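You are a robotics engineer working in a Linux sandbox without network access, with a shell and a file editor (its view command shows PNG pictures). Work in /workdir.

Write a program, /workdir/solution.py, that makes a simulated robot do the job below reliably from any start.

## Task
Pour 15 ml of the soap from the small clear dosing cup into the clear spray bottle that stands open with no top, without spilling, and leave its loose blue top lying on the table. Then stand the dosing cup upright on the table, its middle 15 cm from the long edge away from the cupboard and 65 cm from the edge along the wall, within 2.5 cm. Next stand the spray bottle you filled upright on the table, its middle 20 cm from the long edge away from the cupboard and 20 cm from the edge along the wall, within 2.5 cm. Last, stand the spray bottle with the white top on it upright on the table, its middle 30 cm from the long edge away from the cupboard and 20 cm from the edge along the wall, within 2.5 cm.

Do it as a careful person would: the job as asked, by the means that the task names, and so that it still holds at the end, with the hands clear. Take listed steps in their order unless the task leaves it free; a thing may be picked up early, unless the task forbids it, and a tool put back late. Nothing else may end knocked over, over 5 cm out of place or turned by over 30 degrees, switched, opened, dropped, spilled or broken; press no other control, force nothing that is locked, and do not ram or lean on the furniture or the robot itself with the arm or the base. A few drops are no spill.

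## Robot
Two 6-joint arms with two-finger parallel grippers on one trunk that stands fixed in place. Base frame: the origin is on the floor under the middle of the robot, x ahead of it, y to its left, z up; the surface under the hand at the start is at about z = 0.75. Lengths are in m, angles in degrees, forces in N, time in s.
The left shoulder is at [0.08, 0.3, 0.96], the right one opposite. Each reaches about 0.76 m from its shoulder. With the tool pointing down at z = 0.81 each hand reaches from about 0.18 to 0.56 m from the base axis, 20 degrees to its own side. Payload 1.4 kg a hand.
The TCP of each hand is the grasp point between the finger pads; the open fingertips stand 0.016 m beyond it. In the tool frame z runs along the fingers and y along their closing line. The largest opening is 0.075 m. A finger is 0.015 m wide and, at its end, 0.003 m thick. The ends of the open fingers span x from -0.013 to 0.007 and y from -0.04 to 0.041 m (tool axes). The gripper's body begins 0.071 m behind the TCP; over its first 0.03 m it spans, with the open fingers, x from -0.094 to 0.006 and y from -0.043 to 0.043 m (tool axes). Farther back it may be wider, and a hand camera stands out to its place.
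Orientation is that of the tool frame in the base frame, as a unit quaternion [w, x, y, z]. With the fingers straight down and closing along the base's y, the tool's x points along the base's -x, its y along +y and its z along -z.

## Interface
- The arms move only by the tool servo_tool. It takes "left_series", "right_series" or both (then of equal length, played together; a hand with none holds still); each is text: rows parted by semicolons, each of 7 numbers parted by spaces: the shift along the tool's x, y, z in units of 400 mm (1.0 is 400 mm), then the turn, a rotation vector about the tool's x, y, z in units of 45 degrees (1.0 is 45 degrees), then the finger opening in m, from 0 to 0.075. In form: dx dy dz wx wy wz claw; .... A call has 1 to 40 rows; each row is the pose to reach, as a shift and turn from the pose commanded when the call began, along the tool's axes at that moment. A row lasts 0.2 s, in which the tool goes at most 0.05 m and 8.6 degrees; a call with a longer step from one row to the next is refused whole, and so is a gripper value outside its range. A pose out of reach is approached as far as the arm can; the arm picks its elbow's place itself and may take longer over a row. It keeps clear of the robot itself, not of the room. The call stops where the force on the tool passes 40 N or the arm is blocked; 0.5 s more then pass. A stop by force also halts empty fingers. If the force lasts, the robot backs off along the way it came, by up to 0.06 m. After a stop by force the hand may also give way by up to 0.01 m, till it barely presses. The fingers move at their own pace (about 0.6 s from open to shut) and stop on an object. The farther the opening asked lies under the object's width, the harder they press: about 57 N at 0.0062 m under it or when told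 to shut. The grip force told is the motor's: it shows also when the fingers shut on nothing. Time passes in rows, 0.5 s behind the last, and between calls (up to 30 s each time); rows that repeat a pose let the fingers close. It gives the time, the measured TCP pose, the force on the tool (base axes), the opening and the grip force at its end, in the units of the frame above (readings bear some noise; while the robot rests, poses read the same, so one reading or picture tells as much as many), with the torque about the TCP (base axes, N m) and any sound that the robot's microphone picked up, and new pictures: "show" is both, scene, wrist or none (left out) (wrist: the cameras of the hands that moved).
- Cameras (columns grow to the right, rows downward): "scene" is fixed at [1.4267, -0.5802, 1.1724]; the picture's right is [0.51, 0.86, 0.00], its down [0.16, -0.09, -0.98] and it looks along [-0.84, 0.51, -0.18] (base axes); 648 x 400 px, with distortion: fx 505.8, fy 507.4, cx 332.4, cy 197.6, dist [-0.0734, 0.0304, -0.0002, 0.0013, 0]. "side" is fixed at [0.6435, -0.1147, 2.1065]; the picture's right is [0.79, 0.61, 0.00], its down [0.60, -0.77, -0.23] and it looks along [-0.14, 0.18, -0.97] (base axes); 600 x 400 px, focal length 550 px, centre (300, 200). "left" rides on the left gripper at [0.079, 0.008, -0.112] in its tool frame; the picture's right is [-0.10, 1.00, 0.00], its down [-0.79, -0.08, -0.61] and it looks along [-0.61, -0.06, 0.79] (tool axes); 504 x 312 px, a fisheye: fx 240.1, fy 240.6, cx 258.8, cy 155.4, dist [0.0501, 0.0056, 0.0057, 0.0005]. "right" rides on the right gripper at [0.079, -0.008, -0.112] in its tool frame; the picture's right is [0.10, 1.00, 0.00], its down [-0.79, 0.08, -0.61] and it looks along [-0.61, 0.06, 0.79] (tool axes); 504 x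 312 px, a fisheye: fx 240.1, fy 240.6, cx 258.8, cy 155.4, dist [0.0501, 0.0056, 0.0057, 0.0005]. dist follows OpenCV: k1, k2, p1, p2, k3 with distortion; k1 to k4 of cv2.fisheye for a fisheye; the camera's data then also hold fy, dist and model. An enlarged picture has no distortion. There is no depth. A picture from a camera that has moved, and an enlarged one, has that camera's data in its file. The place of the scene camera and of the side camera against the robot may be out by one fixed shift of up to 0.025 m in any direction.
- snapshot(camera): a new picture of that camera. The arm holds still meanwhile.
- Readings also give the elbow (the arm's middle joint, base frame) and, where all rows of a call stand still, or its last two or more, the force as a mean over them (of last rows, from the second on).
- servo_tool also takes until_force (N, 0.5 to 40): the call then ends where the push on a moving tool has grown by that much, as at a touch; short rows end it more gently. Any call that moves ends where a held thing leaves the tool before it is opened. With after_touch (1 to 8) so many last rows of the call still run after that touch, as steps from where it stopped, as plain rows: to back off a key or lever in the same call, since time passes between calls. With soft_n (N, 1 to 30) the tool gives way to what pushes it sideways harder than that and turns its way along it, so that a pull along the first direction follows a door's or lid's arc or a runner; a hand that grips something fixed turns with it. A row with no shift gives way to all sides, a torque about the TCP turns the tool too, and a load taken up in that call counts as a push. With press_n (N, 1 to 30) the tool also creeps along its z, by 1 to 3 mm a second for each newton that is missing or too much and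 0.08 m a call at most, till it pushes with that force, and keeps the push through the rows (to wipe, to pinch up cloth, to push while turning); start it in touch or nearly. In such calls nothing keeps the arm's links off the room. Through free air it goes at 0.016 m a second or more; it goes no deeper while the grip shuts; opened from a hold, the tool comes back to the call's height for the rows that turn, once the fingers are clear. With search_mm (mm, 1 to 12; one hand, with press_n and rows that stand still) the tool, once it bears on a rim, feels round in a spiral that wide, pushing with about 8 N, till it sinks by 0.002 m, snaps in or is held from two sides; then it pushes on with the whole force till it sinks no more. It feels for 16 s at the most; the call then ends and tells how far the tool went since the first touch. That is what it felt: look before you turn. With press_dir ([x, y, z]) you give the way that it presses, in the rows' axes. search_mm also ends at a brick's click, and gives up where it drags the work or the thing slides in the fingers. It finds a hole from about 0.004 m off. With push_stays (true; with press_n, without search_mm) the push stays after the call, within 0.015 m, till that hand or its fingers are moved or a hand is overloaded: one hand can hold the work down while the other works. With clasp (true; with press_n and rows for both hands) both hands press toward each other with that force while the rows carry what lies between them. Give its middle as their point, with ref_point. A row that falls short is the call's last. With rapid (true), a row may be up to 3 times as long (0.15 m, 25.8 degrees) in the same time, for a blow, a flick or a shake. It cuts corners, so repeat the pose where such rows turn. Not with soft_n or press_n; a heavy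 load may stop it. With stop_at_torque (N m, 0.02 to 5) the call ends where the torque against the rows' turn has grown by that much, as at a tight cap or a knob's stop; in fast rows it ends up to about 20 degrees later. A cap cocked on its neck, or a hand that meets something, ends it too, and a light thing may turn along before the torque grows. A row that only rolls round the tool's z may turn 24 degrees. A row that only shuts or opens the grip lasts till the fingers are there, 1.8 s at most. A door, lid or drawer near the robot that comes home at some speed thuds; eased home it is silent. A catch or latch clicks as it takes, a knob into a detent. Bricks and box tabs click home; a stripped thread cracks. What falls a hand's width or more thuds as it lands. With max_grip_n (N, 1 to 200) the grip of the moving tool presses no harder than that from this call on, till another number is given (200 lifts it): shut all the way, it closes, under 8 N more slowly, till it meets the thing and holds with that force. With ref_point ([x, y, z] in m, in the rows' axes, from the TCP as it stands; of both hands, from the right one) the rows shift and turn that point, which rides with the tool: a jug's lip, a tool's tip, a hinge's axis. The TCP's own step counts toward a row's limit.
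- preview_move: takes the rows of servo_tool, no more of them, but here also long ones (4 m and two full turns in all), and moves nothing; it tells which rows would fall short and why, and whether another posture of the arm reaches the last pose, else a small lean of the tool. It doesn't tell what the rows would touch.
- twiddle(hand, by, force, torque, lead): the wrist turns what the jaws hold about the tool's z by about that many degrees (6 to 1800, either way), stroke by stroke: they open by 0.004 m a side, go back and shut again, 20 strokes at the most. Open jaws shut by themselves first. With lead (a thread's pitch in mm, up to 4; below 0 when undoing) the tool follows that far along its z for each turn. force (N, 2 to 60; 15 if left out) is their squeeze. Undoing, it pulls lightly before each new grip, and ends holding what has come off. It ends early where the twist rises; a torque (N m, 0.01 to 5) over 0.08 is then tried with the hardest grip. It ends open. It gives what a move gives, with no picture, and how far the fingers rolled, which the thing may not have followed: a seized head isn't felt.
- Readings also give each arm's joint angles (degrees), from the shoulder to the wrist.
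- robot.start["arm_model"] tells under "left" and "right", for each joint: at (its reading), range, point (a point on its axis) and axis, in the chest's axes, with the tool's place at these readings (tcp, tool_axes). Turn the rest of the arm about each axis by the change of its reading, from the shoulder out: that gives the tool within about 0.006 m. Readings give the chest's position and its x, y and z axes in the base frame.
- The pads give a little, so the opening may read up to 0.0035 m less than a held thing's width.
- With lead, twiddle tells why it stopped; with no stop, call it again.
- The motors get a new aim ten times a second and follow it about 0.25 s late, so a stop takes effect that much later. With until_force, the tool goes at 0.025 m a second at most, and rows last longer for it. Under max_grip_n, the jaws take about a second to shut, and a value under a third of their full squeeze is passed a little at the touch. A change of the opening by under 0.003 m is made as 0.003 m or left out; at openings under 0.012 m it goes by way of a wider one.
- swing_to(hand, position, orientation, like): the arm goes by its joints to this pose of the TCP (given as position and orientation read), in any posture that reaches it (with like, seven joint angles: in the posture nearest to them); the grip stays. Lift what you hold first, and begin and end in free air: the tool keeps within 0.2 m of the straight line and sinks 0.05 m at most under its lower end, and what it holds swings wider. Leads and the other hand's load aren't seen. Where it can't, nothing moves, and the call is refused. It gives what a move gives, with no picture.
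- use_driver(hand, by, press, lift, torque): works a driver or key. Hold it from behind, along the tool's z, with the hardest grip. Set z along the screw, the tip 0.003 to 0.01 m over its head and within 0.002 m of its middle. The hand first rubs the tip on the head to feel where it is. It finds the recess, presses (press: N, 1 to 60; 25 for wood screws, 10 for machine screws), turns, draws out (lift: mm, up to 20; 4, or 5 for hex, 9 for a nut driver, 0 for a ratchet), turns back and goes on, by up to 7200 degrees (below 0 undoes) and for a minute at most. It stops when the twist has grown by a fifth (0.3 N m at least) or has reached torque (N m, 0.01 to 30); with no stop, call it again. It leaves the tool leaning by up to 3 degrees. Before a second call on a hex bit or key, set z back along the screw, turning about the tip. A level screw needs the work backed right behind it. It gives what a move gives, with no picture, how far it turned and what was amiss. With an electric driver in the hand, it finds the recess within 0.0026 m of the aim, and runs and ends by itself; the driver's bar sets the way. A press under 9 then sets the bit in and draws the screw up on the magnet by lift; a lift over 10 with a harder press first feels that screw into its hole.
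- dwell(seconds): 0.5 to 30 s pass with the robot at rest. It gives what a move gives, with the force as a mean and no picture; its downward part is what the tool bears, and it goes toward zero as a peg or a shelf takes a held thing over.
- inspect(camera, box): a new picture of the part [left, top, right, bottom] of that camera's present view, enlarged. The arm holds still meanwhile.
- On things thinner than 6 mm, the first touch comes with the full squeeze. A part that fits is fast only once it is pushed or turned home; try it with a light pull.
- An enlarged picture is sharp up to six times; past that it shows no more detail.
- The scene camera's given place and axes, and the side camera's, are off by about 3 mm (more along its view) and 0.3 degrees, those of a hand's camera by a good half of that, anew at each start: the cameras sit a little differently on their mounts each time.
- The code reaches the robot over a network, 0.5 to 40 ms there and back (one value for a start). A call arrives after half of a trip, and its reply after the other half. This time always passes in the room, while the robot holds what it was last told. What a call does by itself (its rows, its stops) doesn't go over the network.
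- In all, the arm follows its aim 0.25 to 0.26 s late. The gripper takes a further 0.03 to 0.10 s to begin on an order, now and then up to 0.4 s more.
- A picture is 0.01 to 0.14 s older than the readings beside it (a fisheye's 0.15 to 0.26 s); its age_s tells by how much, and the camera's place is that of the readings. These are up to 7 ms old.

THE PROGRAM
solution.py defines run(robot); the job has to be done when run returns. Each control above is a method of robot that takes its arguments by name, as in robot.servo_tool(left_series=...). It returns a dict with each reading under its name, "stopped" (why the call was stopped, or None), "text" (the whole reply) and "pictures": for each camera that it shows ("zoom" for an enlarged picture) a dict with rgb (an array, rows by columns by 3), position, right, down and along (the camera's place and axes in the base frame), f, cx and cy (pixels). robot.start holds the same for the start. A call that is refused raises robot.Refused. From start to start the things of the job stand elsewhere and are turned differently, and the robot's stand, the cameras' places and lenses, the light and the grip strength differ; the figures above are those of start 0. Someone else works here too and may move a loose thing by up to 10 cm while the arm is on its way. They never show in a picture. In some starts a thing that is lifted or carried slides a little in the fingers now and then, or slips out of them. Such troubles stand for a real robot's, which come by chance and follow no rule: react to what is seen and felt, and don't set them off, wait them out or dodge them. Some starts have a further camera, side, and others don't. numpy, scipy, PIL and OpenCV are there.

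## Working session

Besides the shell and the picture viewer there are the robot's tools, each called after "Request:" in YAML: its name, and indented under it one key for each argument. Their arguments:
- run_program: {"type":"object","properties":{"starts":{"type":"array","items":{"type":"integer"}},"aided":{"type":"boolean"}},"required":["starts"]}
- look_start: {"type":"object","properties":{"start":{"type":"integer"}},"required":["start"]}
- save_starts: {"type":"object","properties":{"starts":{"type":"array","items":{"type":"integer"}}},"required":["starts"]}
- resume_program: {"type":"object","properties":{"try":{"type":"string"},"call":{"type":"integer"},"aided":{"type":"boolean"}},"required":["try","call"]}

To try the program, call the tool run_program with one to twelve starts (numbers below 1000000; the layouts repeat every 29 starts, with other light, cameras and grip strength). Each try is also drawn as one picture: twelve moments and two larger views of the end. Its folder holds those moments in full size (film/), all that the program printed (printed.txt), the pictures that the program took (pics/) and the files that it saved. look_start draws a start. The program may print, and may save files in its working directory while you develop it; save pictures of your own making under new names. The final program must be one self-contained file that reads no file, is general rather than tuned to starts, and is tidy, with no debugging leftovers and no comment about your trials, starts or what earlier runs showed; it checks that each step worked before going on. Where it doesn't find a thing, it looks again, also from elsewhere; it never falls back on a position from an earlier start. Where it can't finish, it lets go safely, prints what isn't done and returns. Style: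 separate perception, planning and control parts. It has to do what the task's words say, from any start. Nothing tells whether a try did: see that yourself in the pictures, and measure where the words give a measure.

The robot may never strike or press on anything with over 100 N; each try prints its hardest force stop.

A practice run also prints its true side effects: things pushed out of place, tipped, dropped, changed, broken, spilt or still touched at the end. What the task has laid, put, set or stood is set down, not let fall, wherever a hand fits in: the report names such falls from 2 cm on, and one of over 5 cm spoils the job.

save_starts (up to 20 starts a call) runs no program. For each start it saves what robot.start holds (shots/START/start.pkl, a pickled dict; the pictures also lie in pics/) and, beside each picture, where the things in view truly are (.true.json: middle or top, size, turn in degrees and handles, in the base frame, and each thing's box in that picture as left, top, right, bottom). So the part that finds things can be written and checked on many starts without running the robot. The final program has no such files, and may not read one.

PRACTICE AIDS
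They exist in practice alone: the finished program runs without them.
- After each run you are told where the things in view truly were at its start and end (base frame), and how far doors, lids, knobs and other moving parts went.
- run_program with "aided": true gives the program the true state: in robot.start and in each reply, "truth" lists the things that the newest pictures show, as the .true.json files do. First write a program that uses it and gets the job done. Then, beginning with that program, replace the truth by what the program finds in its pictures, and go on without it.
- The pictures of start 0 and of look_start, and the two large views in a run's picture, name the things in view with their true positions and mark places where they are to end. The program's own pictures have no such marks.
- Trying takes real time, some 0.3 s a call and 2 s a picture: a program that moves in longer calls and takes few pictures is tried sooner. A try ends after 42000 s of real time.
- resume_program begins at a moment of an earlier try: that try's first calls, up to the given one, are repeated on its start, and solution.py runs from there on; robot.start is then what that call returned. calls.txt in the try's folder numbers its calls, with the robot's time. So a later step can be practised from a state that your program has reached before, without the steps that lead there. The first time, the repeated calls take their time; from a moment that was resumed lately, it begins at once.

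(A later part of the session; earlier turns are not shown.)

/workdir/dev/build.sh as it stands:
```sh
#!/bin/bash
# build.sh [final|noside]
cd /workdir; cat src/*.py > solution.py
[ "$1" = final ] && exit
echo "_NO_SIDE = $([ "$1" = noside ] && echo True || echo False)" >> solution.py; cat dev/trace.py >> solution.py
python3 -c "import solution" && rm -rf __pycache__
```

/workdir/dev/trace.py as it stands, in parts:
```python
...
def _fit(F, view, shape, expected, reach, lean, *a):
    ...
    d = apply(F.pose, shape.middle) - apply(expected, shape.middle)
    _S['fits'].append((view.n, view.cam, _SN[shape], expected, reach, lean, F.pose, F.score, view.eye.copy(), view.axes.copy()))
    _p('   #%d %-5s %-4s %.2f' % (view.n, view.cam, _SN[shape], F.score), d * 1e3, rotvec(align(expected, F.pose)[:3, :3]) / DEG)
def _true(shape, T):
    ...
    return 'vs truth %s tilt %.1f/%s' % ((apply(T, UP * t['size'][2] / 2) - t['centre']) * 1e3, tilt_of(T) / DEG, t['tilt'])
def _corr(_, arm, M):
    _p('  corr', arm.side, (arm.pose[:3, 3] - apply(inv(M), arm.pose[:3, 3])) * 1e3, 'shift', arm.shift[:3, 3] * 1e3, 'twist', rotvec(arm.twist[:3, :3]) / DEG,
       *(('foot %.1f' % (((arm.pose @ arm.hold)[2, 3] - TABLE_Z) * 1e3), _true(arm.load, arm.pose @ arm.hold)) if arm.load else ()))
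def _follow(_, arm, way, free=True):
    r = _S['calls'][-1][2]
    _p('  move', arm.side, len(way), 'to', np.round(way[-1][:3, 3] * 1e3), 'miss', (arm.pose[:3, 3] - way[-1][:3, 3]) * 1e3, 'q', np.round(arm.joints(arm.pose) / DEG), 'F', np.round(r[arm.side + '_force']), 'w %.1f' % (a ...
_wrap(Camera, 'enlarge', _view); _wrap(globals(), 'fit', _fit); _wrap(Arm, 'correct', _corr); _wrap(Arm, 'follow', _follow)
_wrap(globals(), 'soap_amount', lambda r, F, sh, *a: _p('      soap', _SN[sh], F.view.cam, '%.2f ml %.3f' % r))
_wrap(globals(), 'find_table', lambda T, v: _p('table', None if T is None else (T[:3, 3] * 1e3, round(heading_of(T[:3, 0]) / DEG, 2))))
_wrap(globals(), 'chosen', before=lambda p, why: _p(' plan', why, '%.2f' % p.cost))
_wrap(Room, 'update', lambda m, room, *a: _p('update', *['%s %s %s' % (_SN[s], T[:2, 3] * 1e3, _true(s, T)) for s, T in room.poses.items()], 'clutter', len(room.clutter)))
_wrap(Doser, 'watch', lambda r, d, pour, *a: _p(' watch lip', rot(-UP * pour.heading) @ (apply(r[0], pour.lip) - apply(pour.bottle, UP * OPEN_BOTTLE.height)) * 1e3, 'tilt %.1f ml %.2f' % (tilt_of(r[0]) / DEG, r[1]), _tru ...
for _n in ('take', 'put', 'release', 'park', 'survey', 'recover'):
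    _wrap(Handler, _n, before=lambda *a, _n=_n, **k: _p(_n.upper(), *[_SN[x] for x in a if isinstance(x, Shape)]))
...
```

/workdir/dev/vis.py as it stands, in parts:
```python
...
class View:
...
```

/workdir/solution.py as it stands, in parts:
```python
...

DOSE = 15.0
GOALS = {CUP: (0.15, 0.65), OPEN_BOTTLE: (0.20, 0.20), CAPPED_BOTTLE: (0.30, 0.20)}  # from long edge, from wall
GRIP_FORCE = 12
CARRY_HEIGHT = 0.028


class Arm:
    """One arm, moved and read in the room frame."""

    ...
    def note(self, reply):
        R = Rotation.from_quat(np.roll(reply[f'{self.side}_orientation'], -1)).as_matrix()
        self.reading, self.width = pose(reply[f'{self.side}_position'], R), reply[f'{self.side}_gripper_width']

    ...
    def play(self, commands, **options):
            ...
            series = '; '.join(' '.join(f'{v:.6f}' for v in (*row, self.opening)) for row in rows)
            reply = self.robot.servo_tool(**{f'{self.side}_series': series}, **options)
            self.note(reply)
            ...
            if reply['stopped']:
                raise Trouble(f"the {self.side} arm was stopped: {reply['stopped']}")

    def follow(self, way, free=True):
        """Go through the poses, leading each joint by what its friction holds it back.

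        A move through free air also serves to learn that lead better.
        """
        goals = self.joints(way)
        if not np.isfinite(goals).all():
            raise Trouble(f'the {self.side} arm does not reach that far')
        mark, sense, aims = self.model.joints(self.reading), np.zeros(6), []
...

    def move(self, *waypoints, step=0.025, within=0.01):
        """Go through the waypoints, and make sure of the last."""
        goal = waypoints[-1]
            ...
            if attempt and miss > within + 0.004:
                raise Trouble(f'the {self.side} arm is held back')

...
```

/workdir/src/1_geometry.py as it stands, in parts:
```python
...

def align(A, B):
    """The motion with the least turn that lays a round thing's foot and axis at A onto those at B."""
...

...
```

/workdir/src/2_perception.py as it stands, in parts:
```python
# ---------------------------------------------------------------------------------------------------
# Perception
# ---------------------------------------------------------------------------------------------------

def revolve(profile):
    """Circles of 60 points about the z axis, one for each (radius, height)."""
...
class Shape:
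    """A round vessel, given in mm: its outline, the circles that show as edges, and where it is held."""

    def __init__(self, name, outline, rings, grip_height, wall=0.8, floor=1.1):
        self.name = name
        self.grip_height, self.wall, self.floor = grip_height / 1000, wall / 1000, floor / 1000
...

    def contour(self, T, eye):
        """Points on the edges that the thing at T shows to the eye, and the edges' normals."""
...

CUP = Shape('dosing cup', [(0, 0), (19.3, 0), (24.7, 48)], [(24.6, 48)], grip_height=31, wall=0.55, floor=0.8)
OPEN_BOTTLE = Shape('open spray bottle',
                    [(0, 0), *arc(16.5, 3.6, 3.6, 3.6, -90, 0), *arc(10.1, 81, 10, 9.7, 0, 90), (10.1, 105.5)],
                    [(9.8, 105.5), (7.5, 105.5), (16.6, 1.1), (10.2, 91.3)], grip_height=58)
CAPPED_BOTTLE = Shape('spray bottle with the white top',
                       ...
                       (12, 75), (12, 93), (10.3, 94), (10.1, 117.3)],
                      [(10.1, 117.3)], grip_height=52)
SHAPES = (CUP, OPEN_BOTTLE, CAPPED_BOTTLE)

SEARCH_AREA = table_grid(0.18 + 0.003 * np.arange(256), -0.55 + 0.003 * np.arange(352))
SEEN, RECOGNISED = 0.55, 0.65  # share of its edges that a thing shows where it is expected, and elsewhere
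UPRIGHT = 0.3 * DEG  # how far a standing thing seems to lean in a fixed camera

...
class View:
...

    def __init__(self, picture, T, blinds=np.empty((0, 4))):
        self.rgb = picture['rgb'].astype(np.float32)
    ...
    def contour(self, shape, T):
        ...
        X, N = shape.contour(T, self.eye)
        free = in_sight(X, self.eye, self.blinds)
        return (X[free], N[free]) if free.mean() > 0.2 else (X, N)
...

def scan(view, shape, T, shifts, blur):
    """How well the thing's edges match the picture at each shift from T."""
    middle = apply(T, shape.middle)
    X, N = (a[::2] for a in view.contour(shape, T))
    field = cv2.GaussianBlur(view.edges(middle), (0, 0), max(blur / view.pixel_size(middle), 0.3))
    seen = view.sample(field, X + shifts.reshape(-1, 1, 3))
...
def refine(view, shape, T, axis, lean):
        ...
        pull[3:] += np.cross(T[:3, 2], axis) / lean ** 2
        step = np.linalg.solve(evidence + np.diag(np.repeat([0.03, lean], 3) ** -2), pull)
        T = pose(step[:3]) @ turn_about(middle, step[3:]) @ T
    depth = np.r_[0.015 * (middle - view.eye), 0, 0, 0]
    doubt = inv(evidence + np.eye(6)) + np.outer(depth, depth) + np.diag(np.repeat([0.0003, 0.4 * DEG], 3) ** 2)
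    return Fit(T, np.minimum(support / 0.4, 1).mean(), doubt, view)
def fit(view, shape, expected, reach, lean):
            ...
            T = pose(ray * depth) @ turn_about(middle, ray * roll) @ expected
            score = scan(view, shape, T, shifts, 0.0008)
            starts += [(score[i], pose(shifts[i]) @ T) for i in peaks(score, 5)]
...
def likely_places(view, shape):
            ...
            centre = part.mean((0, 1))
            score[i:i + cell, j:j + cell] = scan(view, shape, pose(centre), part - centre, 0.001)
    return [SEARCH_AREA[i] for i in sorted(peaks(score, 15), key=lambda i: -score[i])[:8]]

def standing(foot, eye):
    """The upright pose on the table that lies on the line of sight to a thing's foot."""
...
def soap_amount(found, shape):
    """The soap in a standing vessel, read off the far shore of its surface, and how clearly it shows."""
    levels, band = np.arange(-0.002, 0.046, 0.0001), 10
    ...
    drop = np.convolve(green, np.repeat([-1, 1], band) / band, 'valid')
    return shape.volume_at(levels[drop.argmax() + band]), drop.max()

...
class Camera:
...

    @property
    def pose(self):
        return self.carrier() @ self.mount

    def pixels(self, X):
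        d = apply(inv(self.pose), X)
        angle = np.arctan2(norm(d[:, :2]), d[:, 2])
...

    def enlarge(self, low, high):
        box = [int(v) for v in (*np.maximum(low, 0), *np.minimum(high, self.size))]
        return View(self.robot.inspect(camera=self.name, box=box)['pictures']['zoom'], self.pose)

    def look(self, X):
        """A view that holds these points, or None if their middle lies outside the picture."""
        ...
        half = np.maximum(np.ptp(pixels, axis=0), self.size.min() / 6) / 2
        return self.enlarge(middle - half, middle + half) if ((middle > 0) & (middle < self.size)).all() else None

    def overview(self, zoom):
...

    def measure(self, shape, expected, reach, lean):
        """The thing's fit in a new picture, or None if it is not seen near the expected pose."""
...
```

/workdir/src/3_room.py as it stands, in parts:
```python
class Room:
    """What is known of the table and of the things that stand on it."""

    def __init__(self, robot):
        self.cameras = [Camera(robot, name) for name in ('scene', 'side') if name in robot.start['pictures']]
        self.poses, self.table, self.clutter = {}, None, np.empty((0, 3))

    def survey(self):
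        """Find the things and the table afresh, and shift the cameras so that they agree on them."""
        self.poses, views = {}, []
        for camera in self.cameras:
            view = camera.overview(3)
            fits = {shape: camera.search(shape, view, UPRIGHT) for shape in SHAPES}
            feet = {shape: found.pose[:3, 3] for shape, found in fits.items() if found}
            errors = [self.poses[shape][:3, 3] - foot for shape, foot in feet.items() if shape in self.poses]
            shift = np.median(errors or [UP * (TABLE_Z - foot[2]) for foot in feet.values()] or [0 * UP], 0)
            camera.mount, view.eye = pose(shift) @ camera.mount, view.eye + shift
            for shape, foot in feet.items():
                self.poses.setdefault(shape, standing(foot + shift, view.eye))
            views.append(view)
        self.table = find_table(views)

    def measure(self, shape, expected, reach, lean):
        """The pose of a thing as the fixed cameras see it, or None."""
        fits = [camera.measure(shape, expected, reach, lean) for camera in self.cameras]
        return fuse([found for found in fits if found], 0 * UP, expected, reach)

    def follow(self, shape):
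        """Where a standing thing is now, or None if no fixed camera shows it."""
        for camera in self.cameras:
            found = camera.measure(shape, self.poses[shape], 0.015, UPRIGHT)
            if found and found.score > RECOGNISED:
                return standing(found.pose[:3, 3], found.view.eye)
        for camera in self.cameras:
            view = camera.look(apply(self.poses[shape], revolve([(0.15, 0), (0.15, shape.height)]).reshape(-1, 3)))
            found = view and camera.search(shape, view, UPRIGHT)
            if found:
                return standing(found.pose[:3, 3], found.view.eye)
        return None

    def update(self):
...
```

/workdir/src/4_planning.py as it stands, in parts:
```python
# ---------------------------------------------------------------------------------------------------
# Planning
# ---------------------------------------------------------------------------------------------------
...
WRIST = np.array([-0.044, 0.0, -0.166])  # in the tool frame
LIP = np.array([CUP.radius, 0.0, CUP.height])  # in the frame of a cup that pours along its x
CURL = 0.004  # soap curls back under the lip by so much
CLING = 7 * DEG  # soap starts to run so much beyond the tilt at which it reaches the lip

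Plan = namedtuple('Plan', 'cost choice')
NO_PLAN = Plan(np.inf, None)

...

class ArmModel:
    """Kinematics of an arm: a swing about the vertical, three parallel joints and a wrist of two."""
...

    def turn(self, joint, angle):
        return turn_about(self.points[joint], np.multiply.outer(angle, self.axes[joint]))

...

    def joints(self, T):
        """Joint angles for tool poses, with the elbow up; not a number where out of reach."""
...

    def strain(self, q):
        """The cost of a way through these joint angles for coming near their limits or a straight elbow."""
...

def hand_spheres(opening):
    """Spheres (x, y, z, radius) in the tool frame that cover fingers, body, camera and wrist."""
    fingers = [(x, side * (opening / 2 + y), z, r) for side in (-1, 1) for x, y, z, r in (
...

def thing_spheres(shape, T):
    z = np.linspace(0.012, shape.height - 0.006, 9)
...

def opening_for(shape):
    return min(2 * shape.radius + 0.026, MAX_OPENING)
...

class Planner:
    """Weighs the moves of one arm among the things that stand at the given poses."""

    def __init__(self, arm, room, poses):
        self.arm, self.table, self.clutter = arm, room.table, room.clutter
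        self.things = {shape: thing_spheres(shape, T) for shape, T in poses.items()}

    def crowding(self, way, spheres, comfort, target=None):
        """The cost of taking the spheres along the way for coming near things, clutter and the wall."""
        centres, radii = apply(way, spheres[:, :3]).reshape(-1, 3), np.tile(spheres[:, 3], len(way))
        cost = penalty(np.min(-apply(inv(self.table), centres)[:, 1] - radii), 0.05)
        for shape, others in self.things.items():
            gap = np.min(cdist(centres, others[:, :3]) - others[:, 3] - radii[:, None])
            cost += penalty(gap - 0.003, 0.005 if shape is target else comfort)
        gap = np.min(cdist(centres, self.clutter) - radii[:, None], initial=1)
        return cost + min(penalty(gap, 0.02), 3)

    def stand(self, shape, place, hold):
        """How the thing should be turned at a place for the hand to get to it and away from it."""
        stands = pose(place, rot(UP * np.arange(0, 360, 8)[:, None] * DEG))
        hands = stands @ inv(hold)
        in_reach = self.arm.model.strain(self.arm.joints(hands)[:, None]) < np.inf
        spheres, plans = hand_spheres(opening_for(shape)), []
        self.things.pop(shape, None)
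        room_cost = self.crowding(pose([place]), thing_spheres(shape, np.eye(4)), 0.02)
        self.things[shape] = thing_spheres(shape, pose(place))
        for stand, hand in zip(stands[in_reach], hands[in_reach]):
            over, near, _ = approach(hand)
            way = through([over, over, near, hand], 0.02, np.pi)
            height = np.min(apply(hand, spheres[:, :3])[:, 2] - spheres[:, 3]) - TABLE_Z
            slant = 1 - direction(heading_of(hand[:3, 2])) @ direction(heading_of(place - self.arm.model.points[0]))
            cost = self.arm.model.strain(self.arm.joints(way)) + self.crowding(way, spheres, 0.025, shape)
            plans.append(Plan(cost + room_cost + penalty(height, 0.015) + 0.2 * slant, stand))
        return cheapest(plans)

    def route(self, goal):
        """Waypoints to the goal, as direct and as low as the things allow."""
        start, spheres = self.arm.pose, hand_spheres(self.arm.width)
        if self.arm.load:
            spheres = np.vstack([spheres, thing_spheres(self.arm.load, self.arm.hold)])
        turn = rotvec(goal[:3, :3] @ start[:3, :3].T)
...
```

```bash
cd /workdir && cp -r src dev/src_old && python3 - <<'E'
import os
P=open('src/2_perception.py').read(); L=open('src/4_planning.py').read()
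def cut(s,a,b): i=s.index(a); return s[i:s.index(b,i)]
def head(t): return '# '+'-'*99+'\n# '+t+'\n# '+'-'*99+'\n\n'
shapes=cut(P,'def revolve(','SEARCH_AREA =')
shapes=shapes.replace("and where it is held.","and how it is held.").replace("grip_height, wall=0.8, floor=1.1):\n        self.name = name","grip_height, grip_force, wall=0.8, floor=1.1):\n        self.name, self.grip_force = name, grip_force")
shapes=shapes.replace("[(24.6, 48)], grip_height=31,","[(24.6, 48)],\n            grip_height=31, grip_force=7,").replace("grip_height=58","grip_height=58, grip_force=12").replace("grip_height=52","grip_height=52, grip_force=12")
shapes=shapes.replace('''    def contour(self''','''    def spheres(self, T):
        """Spheres (x, y, z, radius) that stand in for the thing at T."""
        z = np.linspace(0.018, self.height - 0.7 * self.radius_at(self.height), 9)
        return np.column_stack([apply(T, UP * z[:, None]), self.radius_at(z) + 0.001])

    def contour(self''')
arm=cut(L,'class ArmModel','    def strain')
arm=arm.replace('''
    def turn(self''','''        self.inward = -np.sign(self.points[0, 1])

    def turn(self''').replace('''    def joints(self''','''    def spheres(self, q):
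        """Spheres along the links."""
        T, points = np.eye(4), []
        for joint in range(4):
            points.append(apply(T, self.points[joint]))
            T = T @ self.turn(joint, q[joint] - self.rest[joint])
        centres = np.linspace(points, [*points[1:], apply(T, self.wrist)], 8).reshape(-1, 3)
        return np.column_stack([centres, np.full(len(centres), 0.038)])

    def joints(self''')
hand=cut(L,'def hand_spheres','def thing_spheres').replace("Spheres (x, y, z, radius) in","Spheres in")
models=head('Models of the things and of the robot')+shapes+'''DOSE = 15.0
GOALS = {CUP: (0.15, 0.65), OPEN_BOTTLE: (0.20, 0.20), CAPPED_BOTTLE: (0.30, 0.20)}  # from long edge, from wall

MAX_OPENING = 0.075
WRIST = np.array([-0.044, 0.0, -0.166])  # in the tool frame


'''+arm+'\n'+hand+'''def carried(T, spheres):
    return np.column_stack([apply(T, spheres[:, :3]), spheres[:, 3]])


'''
per=head('Perception')+P[P.index('SEARCH_AREA ='):]
per=per.replace('''    def __init__(self, picture, T, blinds=np.empty((0, 4))):''','''    def __init__(self, picture, T, blinds=NO_BLINDS):''').replace("UPRIGHT = 0.3","NO_BLINDS = np.empty((0, 4))\nUPRIGHT = 0.3")
per=per.replace("np.diag(np.repeat([0.03, lean], 3) ** -2)","inv(scatter(0.03, lean))").replace("np.diag(np.repeat([0.0003, 0.4 * DEG], 3) ** 2)","scatter(0.0003, 0.8 * DEG)")
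per=per.replace("def enlarge(self, low, high):","def enlarge(self, low, high, blinds=NO_BLINDS):").replace("['zoom'], self.pose)","['zoom'], self.pose, blinds)")
per=per.replace("def look(self, X):","def look(self, X, blinds=NO_BLINDS):").replace('''        return self.enlarge(middle - half, middle + half) if ((middle > 0) & (middle < self.size)).all() else None
''','''        inside = ((middle > 0) & (middle < self.size)).all()
        return self.enlarge(middle - half, middle + half, blinds) if inside else None
''')
per=per.replace("free = in_sight(X, self.eye, self.blinds)","free = in_sight(X, self.eye, self.blinds) & self.shows(X)")
per=per[:per.index('    def measure(self')]+'''    def measure(self, shape, expected, reach, lean, blinds):
        """The thing's fit in a new picture, or None if it is hidden or not near the expected pose."""
        eye = self.pose[:3, 3]
        if in_sight(shape.contour(expected, eye)[0], eye, blinds).mean() < 0.3:
            return None
        view = self.look(shape.hull(expected, reach + 0.005), blinds)
        found = view and fit(view, shape, expected, reach, lean)
        return found if found and found.score > SEEN else None

    def search(self, shape, overview, lean, blinds):
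        """The thing's fit wherever it stands, or None; its likeliest places get a closer look."""
        guesses = [fit(overview, shape, pose(place), 0.003, lean) for place in likely_places(overview, shape)]
        for guess in sorted(guesses, key=lambda f: -f.score)[:3]:
            found = self.measure(shape, guess.pose, 0.008, lean, blinds)
            if found and found.score > RECOGNISED:
                return found
        return None


'''
per=per.replace("X, N = (a[::2] for a in view.contour(shape, T))","X, N = (a[::2] for a in contour)").replace("def scan(view, shape, T, shifts, blur):","def scan(view, contour, shifts, blur):")
per=per.replace('''    """How well the thing's edges match the picture at each shift from T."""
    middle = apply(T, shape.middle)
    X, N = (a[::2] for a in contour)
''','''    """How well a contour matches the picture's edges at each shift."""
    X, N = (a[::2] for a in contour)
    middle = X.mean(0)
''').replace("scan(view, shape, T, shifts, 0.0008)","scan(view, view.contour(shape, T), shifts, 0.0008)").replace("scan(view, shape, pose(centre), part","scan(view, shape.contour(pose(centre), view.eye), part")
per=per.replace("def standing(",'''def discrepancy(shape, expected, found):
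    """The shift of a thing's middle and the turn of its axis from where it was expected to its fit."""
    shift = apply(found.pose, shape.middle) - apply(expected, shape.middle)
    return np.r_[shift, rotvec(align(expected, found.pose)[:3, :3])]


def standing(''')
per+='''class Room:
    """What is known of the table and of the things that stand on it."""

    def __init__(self, robot, arms):
        self.cameras = [Camera(robot, name) for name in ('scene', 'side') if name in robot.start['pictures']]
        self.scene, self.arms = self.cameras[0], arms
        self.poses, self.table, self.clutter = {}, None, np.empty((0, 3))

    def place(self, from_long_edge, from_wall):
        return apply(self.table, [from_long_edge, -from_wall, 0])

    def missing(self):
        return [shape for shape in SHAPES if shape not in self.poses]

    def blinds(self, shape):
        """Spheres for all that may hide the thing: the arms and the other things."""
        poses = {**self.poses, **{arm.load: arm.load_pose for arm in self.arms if arm.load}}
        others = [other.spheres(T) for other, T in poses.items() if other is not shape]
        return np.vstack(others + [arm.spheres for arm in self.arms])

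    def measure(self, camera, shape, expected, reach, lean):
        return camera.measure(shape, expected, reach, lean, self.blinds(shape))

    def survey(self):
        """Find the things and the table afresh, and shift the fixed cameras so that they agree on them."""
        self.poses, views = {}, []
        for camera in self.cameras:
            view = camera.overview(3)
            fits = {shape: camera.search(shape, view, UPRIGHT, self.blinds(shape)) for shape in SHAPES}
            feet = {shape: found.pose[:3, 3] for shape, found in fits.items() if found}
            errors = [self.poses[shape][:3, 3] - foot for shape, foot in feet.items() if shape in self.poses]
            shift = np.median(errors or [UP * (TABLE_Z - foot[2]) for foot in feet.values()] or [0 * UP], 0)
            camera.mount, view.eye = pose(shift) @ camera.mount, view.eye + shift
            for shape, foot in feet.items():
                self.poses.setdefault(shape, standing(foot + shift, view.eye))
            views.append(view)
        self.table = find_table(views)

    def search(self, camera, lean):
        """Look for what is still missing with one more camera."""
        view = camera.overview(3)
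        for shape in self.missing():
            found = camera.search(shape, view, lean, self.blinds(shape))
            if found:
                self.poses[shape] = pose(np.r_[found.pose[:2, 3], TABLE_Z])
        if self.table is None:
            self.table = find_table([view])

    def follow(self, shape):
        """The fit of a standing thing where it was or near there, or None if no fixed camera shows it."""
        for camera in self.cameras:
            found = self.measure(camera, shape, self.poses[shape], 0.015, UPRIGHT)
            if found and found.score > RECOGNISED:
                return found
        around = apply(self.poses[shape], revolve([(0.15, 0), (0.15, shape.height)]).reshape(-1, 3))
        for camera in self.cameras:
            view = camera.look(around)
            found = view and camera.search(shape, view, UPRIGHT, self.blinds(shape))
            if found:
                return found
        return None

    def update(self):
        """Look at everything again. Tells how far each thing that is in sight has moved."""
        moved = {}
        for shape, before in self.poses.items():
            found = self.follow(shape)
            if found:
                self.poses[shape] = standing(found.pose[:3, 3], found.view.eye)
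                moved[shape] = norm(self.poses[shape][:3, 3] - before[:3, 3])
        poses = {**self.poses, **{arm.load: arm.load_pose for arm in self.arms if arm.load}}
        self.clutter = find_clutter([camera.overview(1) for camera in self.cameras], self.table, poses)
        return moved

    def height_of(self, shape, expected):
        """How high a held thing hangs: where the line of sight to its foot passes over its place."""
        found = self.measure(self.scene, shape, expected, 0.012, 3 * DEG)
        if not found:
            return expected[2, 3] - TABLE_Z
        eye, ray = found.view.eye, found.pose[:3, 3] - found.view.eye
        return eye[2] + ray[2] * norm(expected[:2, 3] - eye[:2]) / norm(ray[:2]) - TABLE_Z


'''
plan=head('Planning')+'''LIP = np.array([CUP.radius, 0.0, CUP.height])  # in the frame of a cup that pours along its x
CURL = 0.004  # soap curls back under the lip by so much
CLING = 9.5 * DEG  # soap needs so much more tilt to run off than to reach the lip
EASY = 0.5  # a plan that costs more is worth moving a thing for

'''+cut(L,'Plan = named','class ArmModel')+'''def strain(arm, way):
    """The cost of a way of the hand for bringing joints near their limits or the elbow near straight."""
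    q, model = arm.joints(way), arm.model
    margins = np.minimum((q - model.low) / DEG - [5, 5, 24, 5, 8, 10], (model.high - q) / DEG - [5, 5, 8, 5, 8, 10])
    return penalty(margins.min(-2), np.array([10, 10, 25, 15, 40, 12])).sum(-1)


'''+cut(L,'def opening_for','class Planner')+'''class Planner:
    """Weighs the arms' moves among things that stand at the given poses."""

    def __init__(self, room, poses):
        self.room, self.poses = room, poses
        self.things = {shape: shape.spheres(T) for shape, T in poses.items()}

    def supposing(self, shape, place):
        return Planner(self.room, {**self.poses, shape: pose(place)})

    def without(self, shape):
        return Planner(self.room, {other: T for other, T in self.poses.items() if other is not shape})

    def crowding(self, way, spheres, comfort, target=None):
        """The cost of taking the spheres along the way for coming near things, clutter and the wall."""
        centres, radii = apply(way, spheres[:, :3]).reshape(-1, 3), np.tile(spheres[:, 3], len(way))
        cost = penalty(np.min(-apply(inv(self.room.table), centres)[:, 1] - radii), 0.05)
        for shape, others in self.things.items():
            gap = np.min(cdist(centres, others[:, :3]) - others[:, 3] - radii[:, None])
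            cost += penalty(gap - 0.002, 0.005 if shape is target else comfort)
        clutter = self.room.clutter
        near = ((clutter > centres.min(0) - 0.05) & (clutter < centres.max(0) + 0.05)).all(1)
        return cost + min(penalty(np.min(cdist(centres, clutter[near]) - radii[:, None], initial=1), 0.02), 3)

    def stand(self, arm, shape, place, hold):
        """How the thing should be turned at a place for the hand to get to it and away from it."""
        stands = pose(place, rot(UP * np.arange(0, 360, 8)[:, None] * DEG))
        hands = stands @ inv(hold)
        in_reach = strain(arm, hands[:, None]) < np.inf
        there, spheres, plans = self.supposing(shape, place), hand_spheres(opening_for(shape)), []
        for stand, hand in zip(stands[in_reach], hands[in_reach]):
            way = through(approach(hand), 0.02, np.pi)
            height = np.min(apply(hand, spheres[:, :3])[:, 2] - spheres[:, 3]) - TABLE_Z
            slant = 1 - np.cos(heading_of(hand[:3, 2]) - heading_of(place - arm.model.points[0]))
            cost = strain(arm, way) + there.crowding(way, spheres, 0.025, shape)
            plans.append(Plan(cost + penalty(height, 0.015) + 0.2 * slant, stand))
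        return cheapest(plans)

    def put(self, arm, shape, place, hold):
        cost, stand = self.stand(arm, shape, place, hold)
        return Plan(cost + self.without(shape).crowding(pose([place]), shape.spheres(np.eye(4)), 0.02), stand)

    def route(self, arm, goal):
        """Waypoints for carrying the arm's load to the goal, as direct and as low as the things allow."""
        start, spheres = arm.pose, np.vstack([hand_spheres(arm.width), arm.load.spheres(arm.hold)])
        turn = rotvec(goal[:3, :3] @ start[:3, :3].T)
        middle = pose((start[:3, 3] + goal[:3, 3]) / 2, rot(turn / 2) @ start[:3, :3])
        aside = direction(heading_of(goal[:3, 3] - start[:3, 3]) + np.pi / 2)
        plans = []
        for lift, detour in itertools.product(np.arange(0, 0.19, 0.03), np.arange(-0.15, 0.16, 0.05)):
            level = min(start[2, 3], goal[2, 3]) + lift
            waypoints = [raised(T, level) for T in (start, pose(aside * detour) @ middle, goal)] + [goal]
            way = through([start, *waypoints], 0.012, 5 * DEG)
            far = np.minimum(norm(way[:, :2, 3] - start[:2, 3]), norm(way[:, :2, 3] - goal[:2, 3])) > 0.03
            cost = min(self.crowding(way, spheres, 0.015), 10) + 4 * lift + abs(detour)
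            cost += 2 * self.crowding(way[far], spheres, 0.04) if far.any() else 0
            if np.isfinite(arm.joints(way)).all():
                plans.append(Plan(cost + min(strain(arm, way), 5), waypoints))
        return cheapest(plans)

    def pour(self, arm, hold, first, last):
        """The best way to pour into the bottle, given the brimming tilts before and after."""
        bottle, spheres, plans = self.poses[OPEN_BOTTLE], hand_spheres(CUP.width), []
        outward, inward = heading_of(bottle[:3, 3] - arm.model.points[0]), arm.model.inward
        others = self.without(OPEN_BOTTLE)
        for across, spin in itertools.product(range(55, 116, 10), (35, 45, 55)):
            pour = Pour(bottle, outward + inward * across * DEG, -inward * spin * DEG)
            running = pour.sweep((first, last + CLING + 4 * DEG), (0.006, 0.006)) @ inv(hold)
            way = np.concatenate([pour.sweep((0, first), (0.03, 0.03)) @ inv(hold), running])
            cost = strain(arm, way) + self.crowding(way, spheres, 0.02, OPEN_BOTTLE)
            cost += others.crowding(way, CUP.spheres(hold), 0.02)
            # The wrist's play tips over where its yaw passes the middle, which must not happen over the bottle.
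            cost += penalty(np.abs(arm.joints(running)[:, 4] - np.pi / 2).min(), 12 * DEG)
            plans.append(Plan(cost + ((across - 85) / 100) ** 2 + ((spin - 45) / 50) ** 2, pour))
        return cheapest(plans)

    def grasp(self, shape, use):
        """The arm and the hand's pose for taking a thing; use tells what a hold will then cost the arm."""
        plans = []
        for arm, pitch in itertools.product(self.room.arms, range(25, 51, 5)):
            hold = hold_for(shape, pitch * DEG)
            cost, stand = self.stand(arm, shape, self.poses[shape][:3, 3], hold)
            if cost < np.inf:
                plans.append(Plan(cost + use(arm, hold) + ((pitch - 39) / 30) ** 2, (arm, stand @ inv(hold))))
        return cheapest(plans)

    def carry(self, shape, place):
        return self.grasp(shape, lambda arm, hold: self.put(arm, shape, place, hold).cost)

    def dosing(self, fill, amount):
        """The grasp of the cup for pouring this amount, with the bottle in plain view of the scene camera."""
        rest, eye, goal = self.without(CUP), self.room.scene.pose[:3, 3], self.room.place(*GOALS[CUP])
        tilts = brimming_tilt(fill), brimming_tilt(fill - amount)
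        cost, choice = self.grasp(CUP, lambda arm, hold: rest.pour(arm, hold, *tilts).cost
                                  + min(rest.put(arm, CUP, goal, hold).cost, 2))
        bottle, other = self.things[OPEN_BOTTLE], self.things[CAPPED_BOTTLE]
        apart = cdist(unit(bottle[:, :3] - eye), unit(other[:, :3] - eye)).min() * norm(bottle[0, :3] - eye)
        return Plan(cost + 3 * penalty(apart, 0.06), choice)

    def spots(self, near):
        """Places in the middle of the table where a thing may stand for a while, the nearest first."""
        grid = itertools.product(np.arange(0.08, 0.33, 0.06), np.arange(0.33, 0.72, 0.06))
        return sorted((self.room.place(*where) for where in grid), key=lambda spot: norm(spot - near))

    def rearrangement(self, shapes, step):
        """Which thing to stand where, so that the step (a function of a planner) becomes easy."""
        plans = []
        for shape in shapes:
            for spot in self.spots(self.poses[shape][:3, 3]):
                cost = step(self.supposing(shape, spot)).cost
                if cost < cheapest(plans).cost:
                    plans.append(Plan(cost + self.carry(shape, spot).cost / 3, (shape, spot)))
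                if cheapest(plans).cost < EASY / 2:
                    return cheapest(plans)
        return cheapest(plans)


'''
for f in os.listdir('src'): os.remove('src/'+f) if f[0]!='1' else 0
open('src/2_models.py','w').write(models); open('src/3_perception.py','w').write(per); open('src/4_planning.py','w').write(plan)
g=open('src/1_geometry.py').read()
g=g.replace('def align(A, B)','''def raised(T, level):
    return pose(UP * max(level - T[2, 3], 0)) @ T


def scatter(shift, turn):
    """The covariance of a small motion: a shift and a turn, each alike in all directions."""
    return np.diag(np.repeat([shift, turn], 3) ** 2)


def align(A, B)''')
open('src/1_geometry.py','w').write(g)
E
cat > src/5_control.py <<'E'
# ---------------------------------------------------------------------------------------------------
# Control
# ---------------------------------------------------------------------------------------------------

CARRY_HEIGHT = 0.03
UNKNOWN = scatter(0.015, 3 * DEG)  # how far off a hand may be before it has seen anything
PLAY = scatter(0.005, 2 * DEG)  # how far it may jump by the play in its joints


class Arm:
    """One arm, moved and read in the room frame."""

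    def __init__(self, robot, side):
        self.robot, self.side = robot, side
        self.model = ArmModel(robot.start, side)
        self.note(robot.start)
        self.command, self.opening = self.reading, MAX_OPENING
        self.friction, self.sag = np.array([0.2, 0.65, 0.35, 0.35, 0.42, 0.27]) * DEG, np.zeros(6)
        self.shift, self.twist, self.doubt = np.eye(4), np.eye(4), UNKNOWN
        self.load = self.hold = None
        self.camera = Camera(robot, side, lambda: self.pose)

    def note(self, reply):
        R = Rotation.from_quat(np.roll(reply[f'{self.side}_orientation'], -1)).as_matrix()
        self.reading, self.width = pose(reply[f'{self.side}_position'], R), reply[f'{self.side}_gripper_width']

    @property
    def pose(self):
        return self.shift @ self.reading @ self.twist

    @property
    def load_pose(self):
        return self.pose @ self.hold

    @property
    def spheres(self):
        links = self.model.spheres(np.nan_to_num(self.model.joints(self.reading)))
        return np.vstack([carried(self.shift, links), carried(self.pose, hand_spheres(self.width))])

    def joints(self, T):
        return self.model.joints(inv(self.shift) @ T @ inv(self.twist))

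    def learn(self, shape, expected, found):
        """Correct the hand's pose by a fit, as a Kalman filter does. Tells whether the fit was believable.

        The fit is of the load as a fixed camera sees it, or of a standing thing as the hand's camera does.
        """
        wrist, surprise = apply(self.pose, WRIST), discrepancy(shape, expected, found)
        H = np.eye(6)
        H[:3, 3:] = np.cross(np.eye(3), apply(expected, shape.middle) - wrist).T
        for doubt in [self.doubt] + [self.doubt + PLAY] * int(found.score > 0.75):
            weights = inv(H @ doubt @ H.T + found.doubt)
            if surprise @ weights @ surprise < 30:
                gain = doubt @ H.T @ weights
                step = gain @ surprise * (1 if shape is self.load else -1)
                seen = pose(step[:3]) @ turn_about(wrist, step[3:]) @ self.pose
                self.twist = turn_about(WRIST, rotvec(self.reading[:3, :3].T @ seen[:3, :3]))
                self.shift = pose(apply(seen, WRIST) - apply(self.reading, WRIST))
                self.doubt = doubt - gain @ H @ doubt
                return True
        return False

    def play(self, commands, **options):
        commands = through([self.command, *commands], 0.045, 8 * DEG)
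        for first in range(0, len(commands), 40):
            part = commands[first:first + 40]
            steps = inv(self.command) @ part
            rows = np.hstack([steps[:, :3, 3] / 0.4, rotvec(steps[:, :3, :3]) / (45 * DEG)])
            series = '; '.join(' '.join(f'{v:.6f}' for v in (*row, self.opening)) for row in rows)
            reply = self.robot.servo_tool(**{f'{self.side}_series': series}, **options)
            self.note(reply)
            self.command = self.reading if reply['stopped'] else part[-1]
            if reply['stopped']:
                raise Trouble(f"the {self.side} arm was stopped: {reply['stopped']}")

    def follow(self, way, free=True):
        """Go through the poses, leading each joint by what its friction holds it back.

        A move through free air also serves to learn that lead better.
        """
        goals, change = self.joints(way), inv(self.pose) @ way[-1]
        if not np.isfinite(goals).all():
            raise Trouble(f'the {self.side} arm does not reach that far')
        length, turn = norm(change[:3, 3]), norm(rotvec(change[:3, :3]))
        self.doubt = self.doubt + scatter(0.0002 + 0.02 * length + 0.002 * turn, 0.001 + 0.1 * length + 0.04 * turn)
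        mark, sense, aims = self.model.joints(self.reading), np.zeros(6), []
        for q in goals:
            moving = np.abs(q - mark) > 0.1 * DEG
            sense, mark = np.where(moving, np.sign(q - mark), sense), np.where(moving, q, mark)
            aims.append(q + self.sag + sense * self.friction)
        self.play(self.model.tool(np.array(aims)))
        miss = np.nan_to_num(goals[-1] - self.model.joints(self.reading))
        if free and np.abs(miss).max() > 2 * DEG:
            self.command = self.model.tool(aims[-1] - miss)
        elif free:
            lesson = 0.07 * np.clip(miss, -0.6 * DEG, 0.6 * DEG)
            self.sag, self.friction = self.sag + lesson * np.abs(sense), self.friction + lesson * sense

    def move(self, *waypoints, step=0.025, within=0.01):
        """Go through the waypoints, and make sure of the last."""
        goal = waypoints[-1]
        for attempt in range(4):
            self.follow(through([self.pose, *waypoints], step, 6 * DEG, eased=True))
            miss, waypoints = norm(goal[:3, 3] - self.pose[:3, 3]), [goal]
            if miss < within:
                return
            if attempt and miss > within + 0.007:
                raise Trouble(f'the {self.side} arm is held back')

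    def grip(self, opening, **options):
        self.opening = opening
        self.play([self.command] * 4, **options)

    def wait(self, seconds):
        self.note(self.robot.dwell(seconds=seconds))


class Handler:
    """Takes up, carries and stands things, guided by the cameras."""

    def __init__(self, robot):
        self.arms = [Arm(robot, side) for side in ('right', 'left')]
        self.room = Room(robot, self.arms)

    @property
    def planner(self):
        return Planner(self.room, self.room.poses)

    def sight(self, arm, shape, reach):
        """Correct the hand's pose by its camera's fit of a standing thing. Gives the fit, or None."""
        found = self.room.measure(arm.camera, shape, self.room.poses[shape], reach, 3 * DEG)
        return found if found and arm.learn(shape, self.room.poses[shape], found) else None

    def track(self, arm, reach):
        """Correct the hand's pose by a fixed camera's fit of its load. Tells whether one shows it."""
        self.check_hold(arm)
        for camera in self.room.cameras:
            found = self.room.measure(camera, arm.load, arm.load_pose, reach, 3 * DEG)
            if found and arm.learn(arm.load, arm.load_pose, found):
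                return True
        return False

    def check_hold(self, arm, anew=False):
        """See that the load is in the fingers, and whether it has slid."""
        found = arm.holding and self.room.measure(arm.camera, arm.load, arm.load_pose, 0.02, 3 * DEG)
        if not found:
            raise Trouble(f'the {arm.load.name} does not sit in the {arm.side} hand')
        slide = discrepancy(arm.load, arm.load_pose, found)
        if anew or slide @ inv(found.doubt) @ slide > 25:
            arm.hold = inv(arm.pose) @ align(arm.load_pose, found.pose) @ arm.load_pose

    def take(self, shape, arm, hand):
        over, near, _ = approach(hand)
        grasp = inv(self.room.poses[shape]) @ np.array([near, hand])
        arm.opening = MAX_OPENING
        arm.move(over)
        if max(self.room.update().values(), default=0) > 0.01:
            raise Trouble('a thing has been moved')
        near, hand = self.room.poses[shape] @ grasp
        for reach, waypoints, within in ((0.055, [near], 0.006), (0.02, [near, hand], 0.004), (0.012, [hand], 0.002)):
            if not self.sight(arm, shape, reach):
                raise Trouble(f'the {shape.name} is not where it was')
            arm.opening = opening_for(shape)
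            arm.move(*waypoints, step=0.015, within=within)
        arm.load, arm.hold = shape, inv(arm.pose) @ self.room.poses.pop(shape)
        arm.hold = arm.hold @ pose(0 * UP, rot(UP * heading_of(arm.pose[:3, 2])))
        arm.grip(0, max_grip_n=shape.grip_force)
        self.check_hold(arm, anew=True)
        arm.move(pose(UP * CARRY_HEIGHT) @ arm.pose, step=0.008, within=0.005)
        self.track(arm, 0.012)

    def travel(self, arm, T):
        """Carry the arm's load to the pose."""
        arm.move(*chosen(self.planner.route(arm, T @ inv(arm.hold)), f'carry the {arm.load.name}'))

    def put(self, arm, place):
        shape = arm.load
        stand = chosen(self.planner.put(arm, shape, place, arm.hold), f'stand the {shape.name}')
        self.travel(arm, pose(UP * CARRY_HEIGHT) @ stand)
        self.track(arm, 0.035)
        arm.move(pose(UP * 0.006) @ stand @ inv(arm.hold), step=0.008, within=0.003)
        self.touch_down(arm)
        arm.grip(opening_for(shape))
        self.room.poses[shape], arm.load = pose(place), None
        self.park(arm)

    def touch_down(self, arm):
        """Lower the load in small steps till it is seen to sink no more."""
        height = self.room.height_of(arm.load, arm.load_pose)
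        for _ in range(4):
            arm.follow(between(arm.pose, pose(UP * -0.005) @ arm.pose, 0.002, DEG), free=False)
            before, height = height, self.room.height_of(arm.load, arm.load_pose)
            if height > before - 0.0022 or height < -0.008:
                return

    def park(self, arm):
        home = lookout(arm.model, 0)
        arm.move(raised(arm.pose, home[2, 3]), home)

    def let_go(self, arm):
        """Stand what the arm holds at a free place nearby, and take the hand away."""
        if arm.holding:
            below, planner = np.r_[arm.load_pose[:2, 3], TABLE_Z], self.planner
            plans = [Plan(planner.put(arm, arm.load, spot, arm.hold).cost + norm(spot - below), spot)
                     for spot in [below, *planner.spots(below)]]
            self.put(arm, chosen(cheapest(plans), f'stand the {arm.load.name}'))
        else:
            arm.grip(arm.opening or MAX_OPENING)
            arm.load, arm.doubt = None, UNKNOWN
            self.park(arm)

    def survey(self):
        """Clear the hands and find everything, with the hands' cameras if the fixed ones do not."""
        room = self.room
        for arm in self.arms:
            self.let_go(arm)
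        room.survey()
        for arm, turn in itertools.product(self.arms, (20, 50)):
            if room.missing() or room.table is None:
                arm.move(lookout(arm.model, arm.model.inward * turn * DEG))
                for shape in room.poses:
                    self.sight(arm, shape, 0.06)
                room.search(arm.camera, 3 * DEG)
                self.park(arm)
        if room.missing() or room.table is None:
            raise Trouble(f"the {room.missing()[0].name if room.missing() else 'table'} is not found standing")
        room.update()


class Doser:
    """Pours from the cup in an arm's hand, watching the lip and the level in the bottle."""

    def __init__(self, handler, arm):
        self.handler, self.room, self.arm = handler, handler.room, arm
        self.bottle = self.see_bottle()
        mouth, seen = (apply(T, UP * OPEN_BOTTLE.height) for T in (self.room.poses[OPEN_BOTTLE], self.bottle.pose))
        ray = unit(seen - self.bottle.view.eye)
        self.room.scene.mount = pose(np.cross(ray, np.cross(ray, seen - mouth))) @ self.room.scene.mount
        self.bottle = self.see_bottle()

    def see_bottle(self):
        found = self.room.measure(self.room.scene, OPEN_BOTTLE, self.room.poses[OPEN_BOTTLE], 0.006, UPRIGHT)
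        if not found:
            raise Trouble('the open spray bottle is not where it was')
        return found

    def watch(self, reach):
        """Correct the cup's pose against the bottle, and tell the amount in the bottle."""
        found = self.see_bottle()
        moved = discrepancy(OPEN_BOTTLE, self.bottle.pose, found)
        if moved @ inv(found.doubt) @ moved > 40:
            raise Trouble('the open spray bottle has moved')
        tracked = self.handler.track(self.arm, reach)
        if not (self.handler.sight(self.arm, OPEN_BOTTLE, reach) or tracked):
            raise Trouble('the cup is not seen over the bottle')
        return soap_amount(found._replace(pose=self.bottle.pose), OPEN_BOTTLE)

    def tip(self, cups, turn):
        self.arm.follow(through([self.arm.pose, *cups @ inv(self.arm.hold)], 0.008, turn))

    def pour(self, fill, before):
        """Pour till the bottle holds the dose, given what is in the cup and in the bottle."""
        arm, first, last = self.arm, brimming_tilt(fill), brimming_tilt(fill + before - DOSE)
        pour = chosen(self.handler.planner.pour(arm, arm.hold, first, last), 'pour')
        back = pose(-0.02 * direction(pour.heading))  # from there the hand's camera sees the mouth
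        self.handler.travel(arm, back @ pour.cup(0, 0.03))
        self.handler.check_hold(arm)
        tilt = first - 10 * DEG
        try:
            self.tip(back @ pour.sweep((0, tilt), (0.03, 0.03)), 3 * DEG)
            self.watch(0.04)
            tilt = first
            arm.move(back @ pour.cup(tilt, 0.02) @ inv(arm.hold), step=0.008)
            self.watch(0.012)
            tilt = first + 3 * DEG
            arm.move(pour.cup(tilt, 0.007) @ inv(arm.hold), step=0.008, within=0.002)
            while True:
                poured = self.watch(0.01)
                level = brimming_tilt(fill + before - poured)
                if poured > DOSE - 0.5:
                    return
                if tilt > level + CLING + 7 * DEG:
                    raise Trouble('no more soap arrives in the bottle')
                tilt += np.clip(0.7 * (last - level), 0.6 * DEG, 3.5 * DEG)
                self.tip(pour.cup(tilt, 0.006)[None], 0.4 * DEG)
                arm.wait(2)
        finally:
            if arm.holding:
                self.withdraw(pour, tilt)

    def withdraw(self, pour, tilt):
        """Let the last drop fall into the mouth, then lift the cup and bring it upright."""
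        lip, less = apply(self.arm.load_pose, pour.lip), tilt - 15 * DEG
        cups = pour.sweep((tilt, less), (0.006, 0.009))
        self.tip(pose(lip - apply(cups[0], pour.lip)) @ cups[1:], 2 * DEG)
        self.arm.wait(2)
        self.tip(pour.sweep((less, 0), (0.03, 0.03)), 4 * DEG)


E
cat > src/6_job.py <<'E'
# ---------------------------------------------------------------------------------------------------
# The job
# ---------------------------------------------------------------------------------------------------

class Job:
    """The task's steps. Each looks at how things stand first, so that it can be taken up again."""

    def __init__(self, robot):
        self.robot, self.handler = robot, Handler(robot)
        self.room, self.surveyed, self.placed = self.handler.room, False, []

    def look(self):
        unseen = self.room.poses.keys() - self.room.update().keys()
        if unseen:
            raise Trouble(f'the {unseen.pop().name} is not where it was')

    def amount_in(self, shape):
        found = self.room.measure(self.room.scene, shape, self.room.poses[shape], 0.006, UPRIGHT)
        if not found:
            raise Trouble(f'the level in the {shape.name} is not seen')
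        return soap_amount(found, shape)

    def prepare(self, step, purpose):
        """Plan a step, after standing a thing elsewhere if the step would be awkward as things are."""
        plan = step(self.handler.planner)
        if plan.cost > EASY:
            loose = [shape for shape in (OPEN_BOTTLE, CUP, CAPPED_BOTTLE) if shape not in self.placed]
            cost, choice = self.handler.planner.rearrangement(loose, step)
            if cost + EASY / 2 < plan.cost:
                self.carry(*choice, *self.handler.planner.carry(*choice).choice)
                plan = step(self.handler.planner)
        return chosen(plan, purpose)

    def carry(self, shape, place, arm, hand):
        self.handler.take(shape, arm, hand)
        self.handler.put(arm, place)
        self.look()

    def dose(self):
        fill, poured = self.amount_in(CUP), self.amount_in(OPEN_BOTTLE)
        if poured > DOSE - 1:
            return
        if fill < 1:
            raise Trouble('no soap is seen in the cup')
        arm, hand = self.prepare(lambda planner: planner.dosing(fill, DOSE - poured), 'pour')
        self.handler.take(CUP, arm, hand)
        Doser(self.handler, arm).pour(fill, poured)
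        self.handler.put(arm, self.room.place(*GOALS[CUP]))
        self.look()
        self.amount_in(CUP)
        if self.amount_in(OPEN_BOTTLE) < DOSE - 1:
            raise Trouble('the bottle holds too little')

    def stand(self, shape):
        goal = self.room.place(*GOALS[shape])
        for tolerance in (0.014, 0.014, 0.018):
            if norm(self.room.poses[shape][:3, 3] - goal) < tolerance:
                self.placed.append(shape)
                return
            self.carry(shape, goal, *self.prepare(lambda planner: planner.carry(shape, goal), f'move the {shape.name}'))
        raise Trouble(f'the {shape.name} keeps missing its place')

    def attempt(self, step, *args):
        """Take a step, starting over with a new survey after trouble. Tells whether it got done."""
        for _ in range(6):
            try:
                if not self.surveyed:
                    self.handler.survey()
                    self.surveyed = True
                step(*args)
                return True
            except (Trouble, self.robot.Refused) as trouble:
                print(f'Starting over: {trouble}.')
                self.surveyed = False
        return False

    def give_up(self):
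        for arm in self.handler.arms:
            try:
                self.handler.let_go(arm)
            except (Trouble, self.robot.Refused) as trouble:
                print(f'The {arm.side} hand is not clear: {trouble}.')


def run(robot):
    job = Job(robot)
    steps = [(f'pouring {DOSE:.0f} ml into the open spray bottle', job.dose)]
    steps += [(f'standing the {shape.name} at its place', job.stand, shape) for shape in SHAPES]
    steps += steps[1:]  # things may have been moved meanwhile
    for number, (_, *step) in enumerate(steps):
        if not job.attempt(*step):
            job.give_up()
            print('Not done:', '; '.join(what for what, *_ in steps[number:max(number + 1, 4)]))
            return
    print('Done.')
E
python3 - <<'E'
s=open('/workdir/src/5_control.py').read()
s=s.replace('''    @property
    def spheres(self):''','''    @property
    def holding(self):
        return self.load is not None and self.opening == 0 and self.width > 0.01

    @property
    def spheres(self):''')
open('/workdir/src/5_control.py','w').write(s)
s=open('/workdir/src/3_perception.py').read()
s=s.replace("read off the far shore of its surface, and how clearly it shows.","read off the far shore of its surface.").replace("return shape.volume_at(levels[drop.argmax() + band]), drop.max()","return shape.volume_at(levels[drop.argmax() + band]) if drop.max() > 0.02 else 0.0")
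open('/workdir/src/3_perception.py','w').write(s)
t=open('/workdir/dev/trace.py').read()
a=t.index('def _corr('); b=t.index('def _follow(')
t=t[:a]+'''def _pre(arm, *a): _S['before'] = arm.pose
def _corr(ok, arm, *a):
    _p('  learn', ok, (arm.pose[:3, 3] - _S['before'][:3, 3]) * 1e3, 'shift', np.round(arm.shift[:3, 3] * 1e3), 'twist', rotvec(arm.twist[:3, :3]) / DEG,
       *((_true(arm.load, arm.load_pose),) if arm.load else ()))
'''+t[b:]
t=t.replace("_wrap(Arm, 'correct', _corr)","_wrap(Arm, 'learn', _corr, _pre)").replace("'%.2f ml %.3f' % r","'%.2f ml' % r")
t=t.replace("view.eye.copy(), view.axes.copy()))\n    _p","view.eye.copy(), view.axes.copy(), view.blinds))\n    _p")
t=t.replace("_p('   #%d %-5s %-4s %.2f' % (view.n, view.cam, _SN[shape], F.score)","_p('   #%d %-5s %-4s %.2f vis %.2f' % (view.n, view.cam, _SN[shape], F.score, len(view.contour(shape, F.pose)[0]) / len(shape.contour(F.pose, view.eye)[0]))")
a=t.index("_wrap(globals(), 'chosen'"); b=t.index("_wrap(Room, 'update'")
t=t[:a]+'''def _chosen(p, why):
    _p(' plan', why, '%.2f' % p.cost)
    if isinstance(p.choice, Pour): _G['pour'] = p.choice
_G = {}
_wrap(globals(), 'chosen', before=_chosen)
_wrap(Room, 'height_of', lambda h, room, sh, T: _p('  height %.1f' % (h * 1e3), _S['truth'].get(_TN[sh], {}).get('foot_top_z'), _S['truth'].get(_TN[sh], {}).get('tilt')))
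'''+t[b:]
a=t.index("_wrap(Doser, 'watch'"); b=t.index("for _n in")
t=t[:a]+'''def _watch(ml, d, *a):
    pour, C = _G['pour'], d.arm.load_pose; R = rot(-UP * pour.heading); rel = apply(C, pour.lip) - apply(pour.bottle, UP * OPEN_BOTTLE.height); extra = ()
    if _S['truth']:
        c, b = (_S['truth'][_TN[s]] for s in (CUP, OPEN_BOTTLE))
        extra = ('true', R @ (rel + np.subtract(c['centre'], b['centre']) - apply(C, CUP.middle) + apply(pour.bottle, OPEN_BOTTLE.middle)), c['tilt'])
    _p(' WATCH lip', R @ rel * 1e3, 'tilt %.1f ml %.2f' % (tilt_of(C) / DEG, ml), *[x * 1e3 if isinstance(x, np.ndarray) else x for x in extra])
_wrap(Doser, 'watch', _watch)
'''+t[b:]
t=t.replace("('take', 'put', 'release', 'park', 'survey', 'recover')","('take', 'put', 'park', 'survey', 'let_go')")
open('/workdir/dev/trace.py','w').write(t)
E
dev/build.sh
```

```text
(no output)
```

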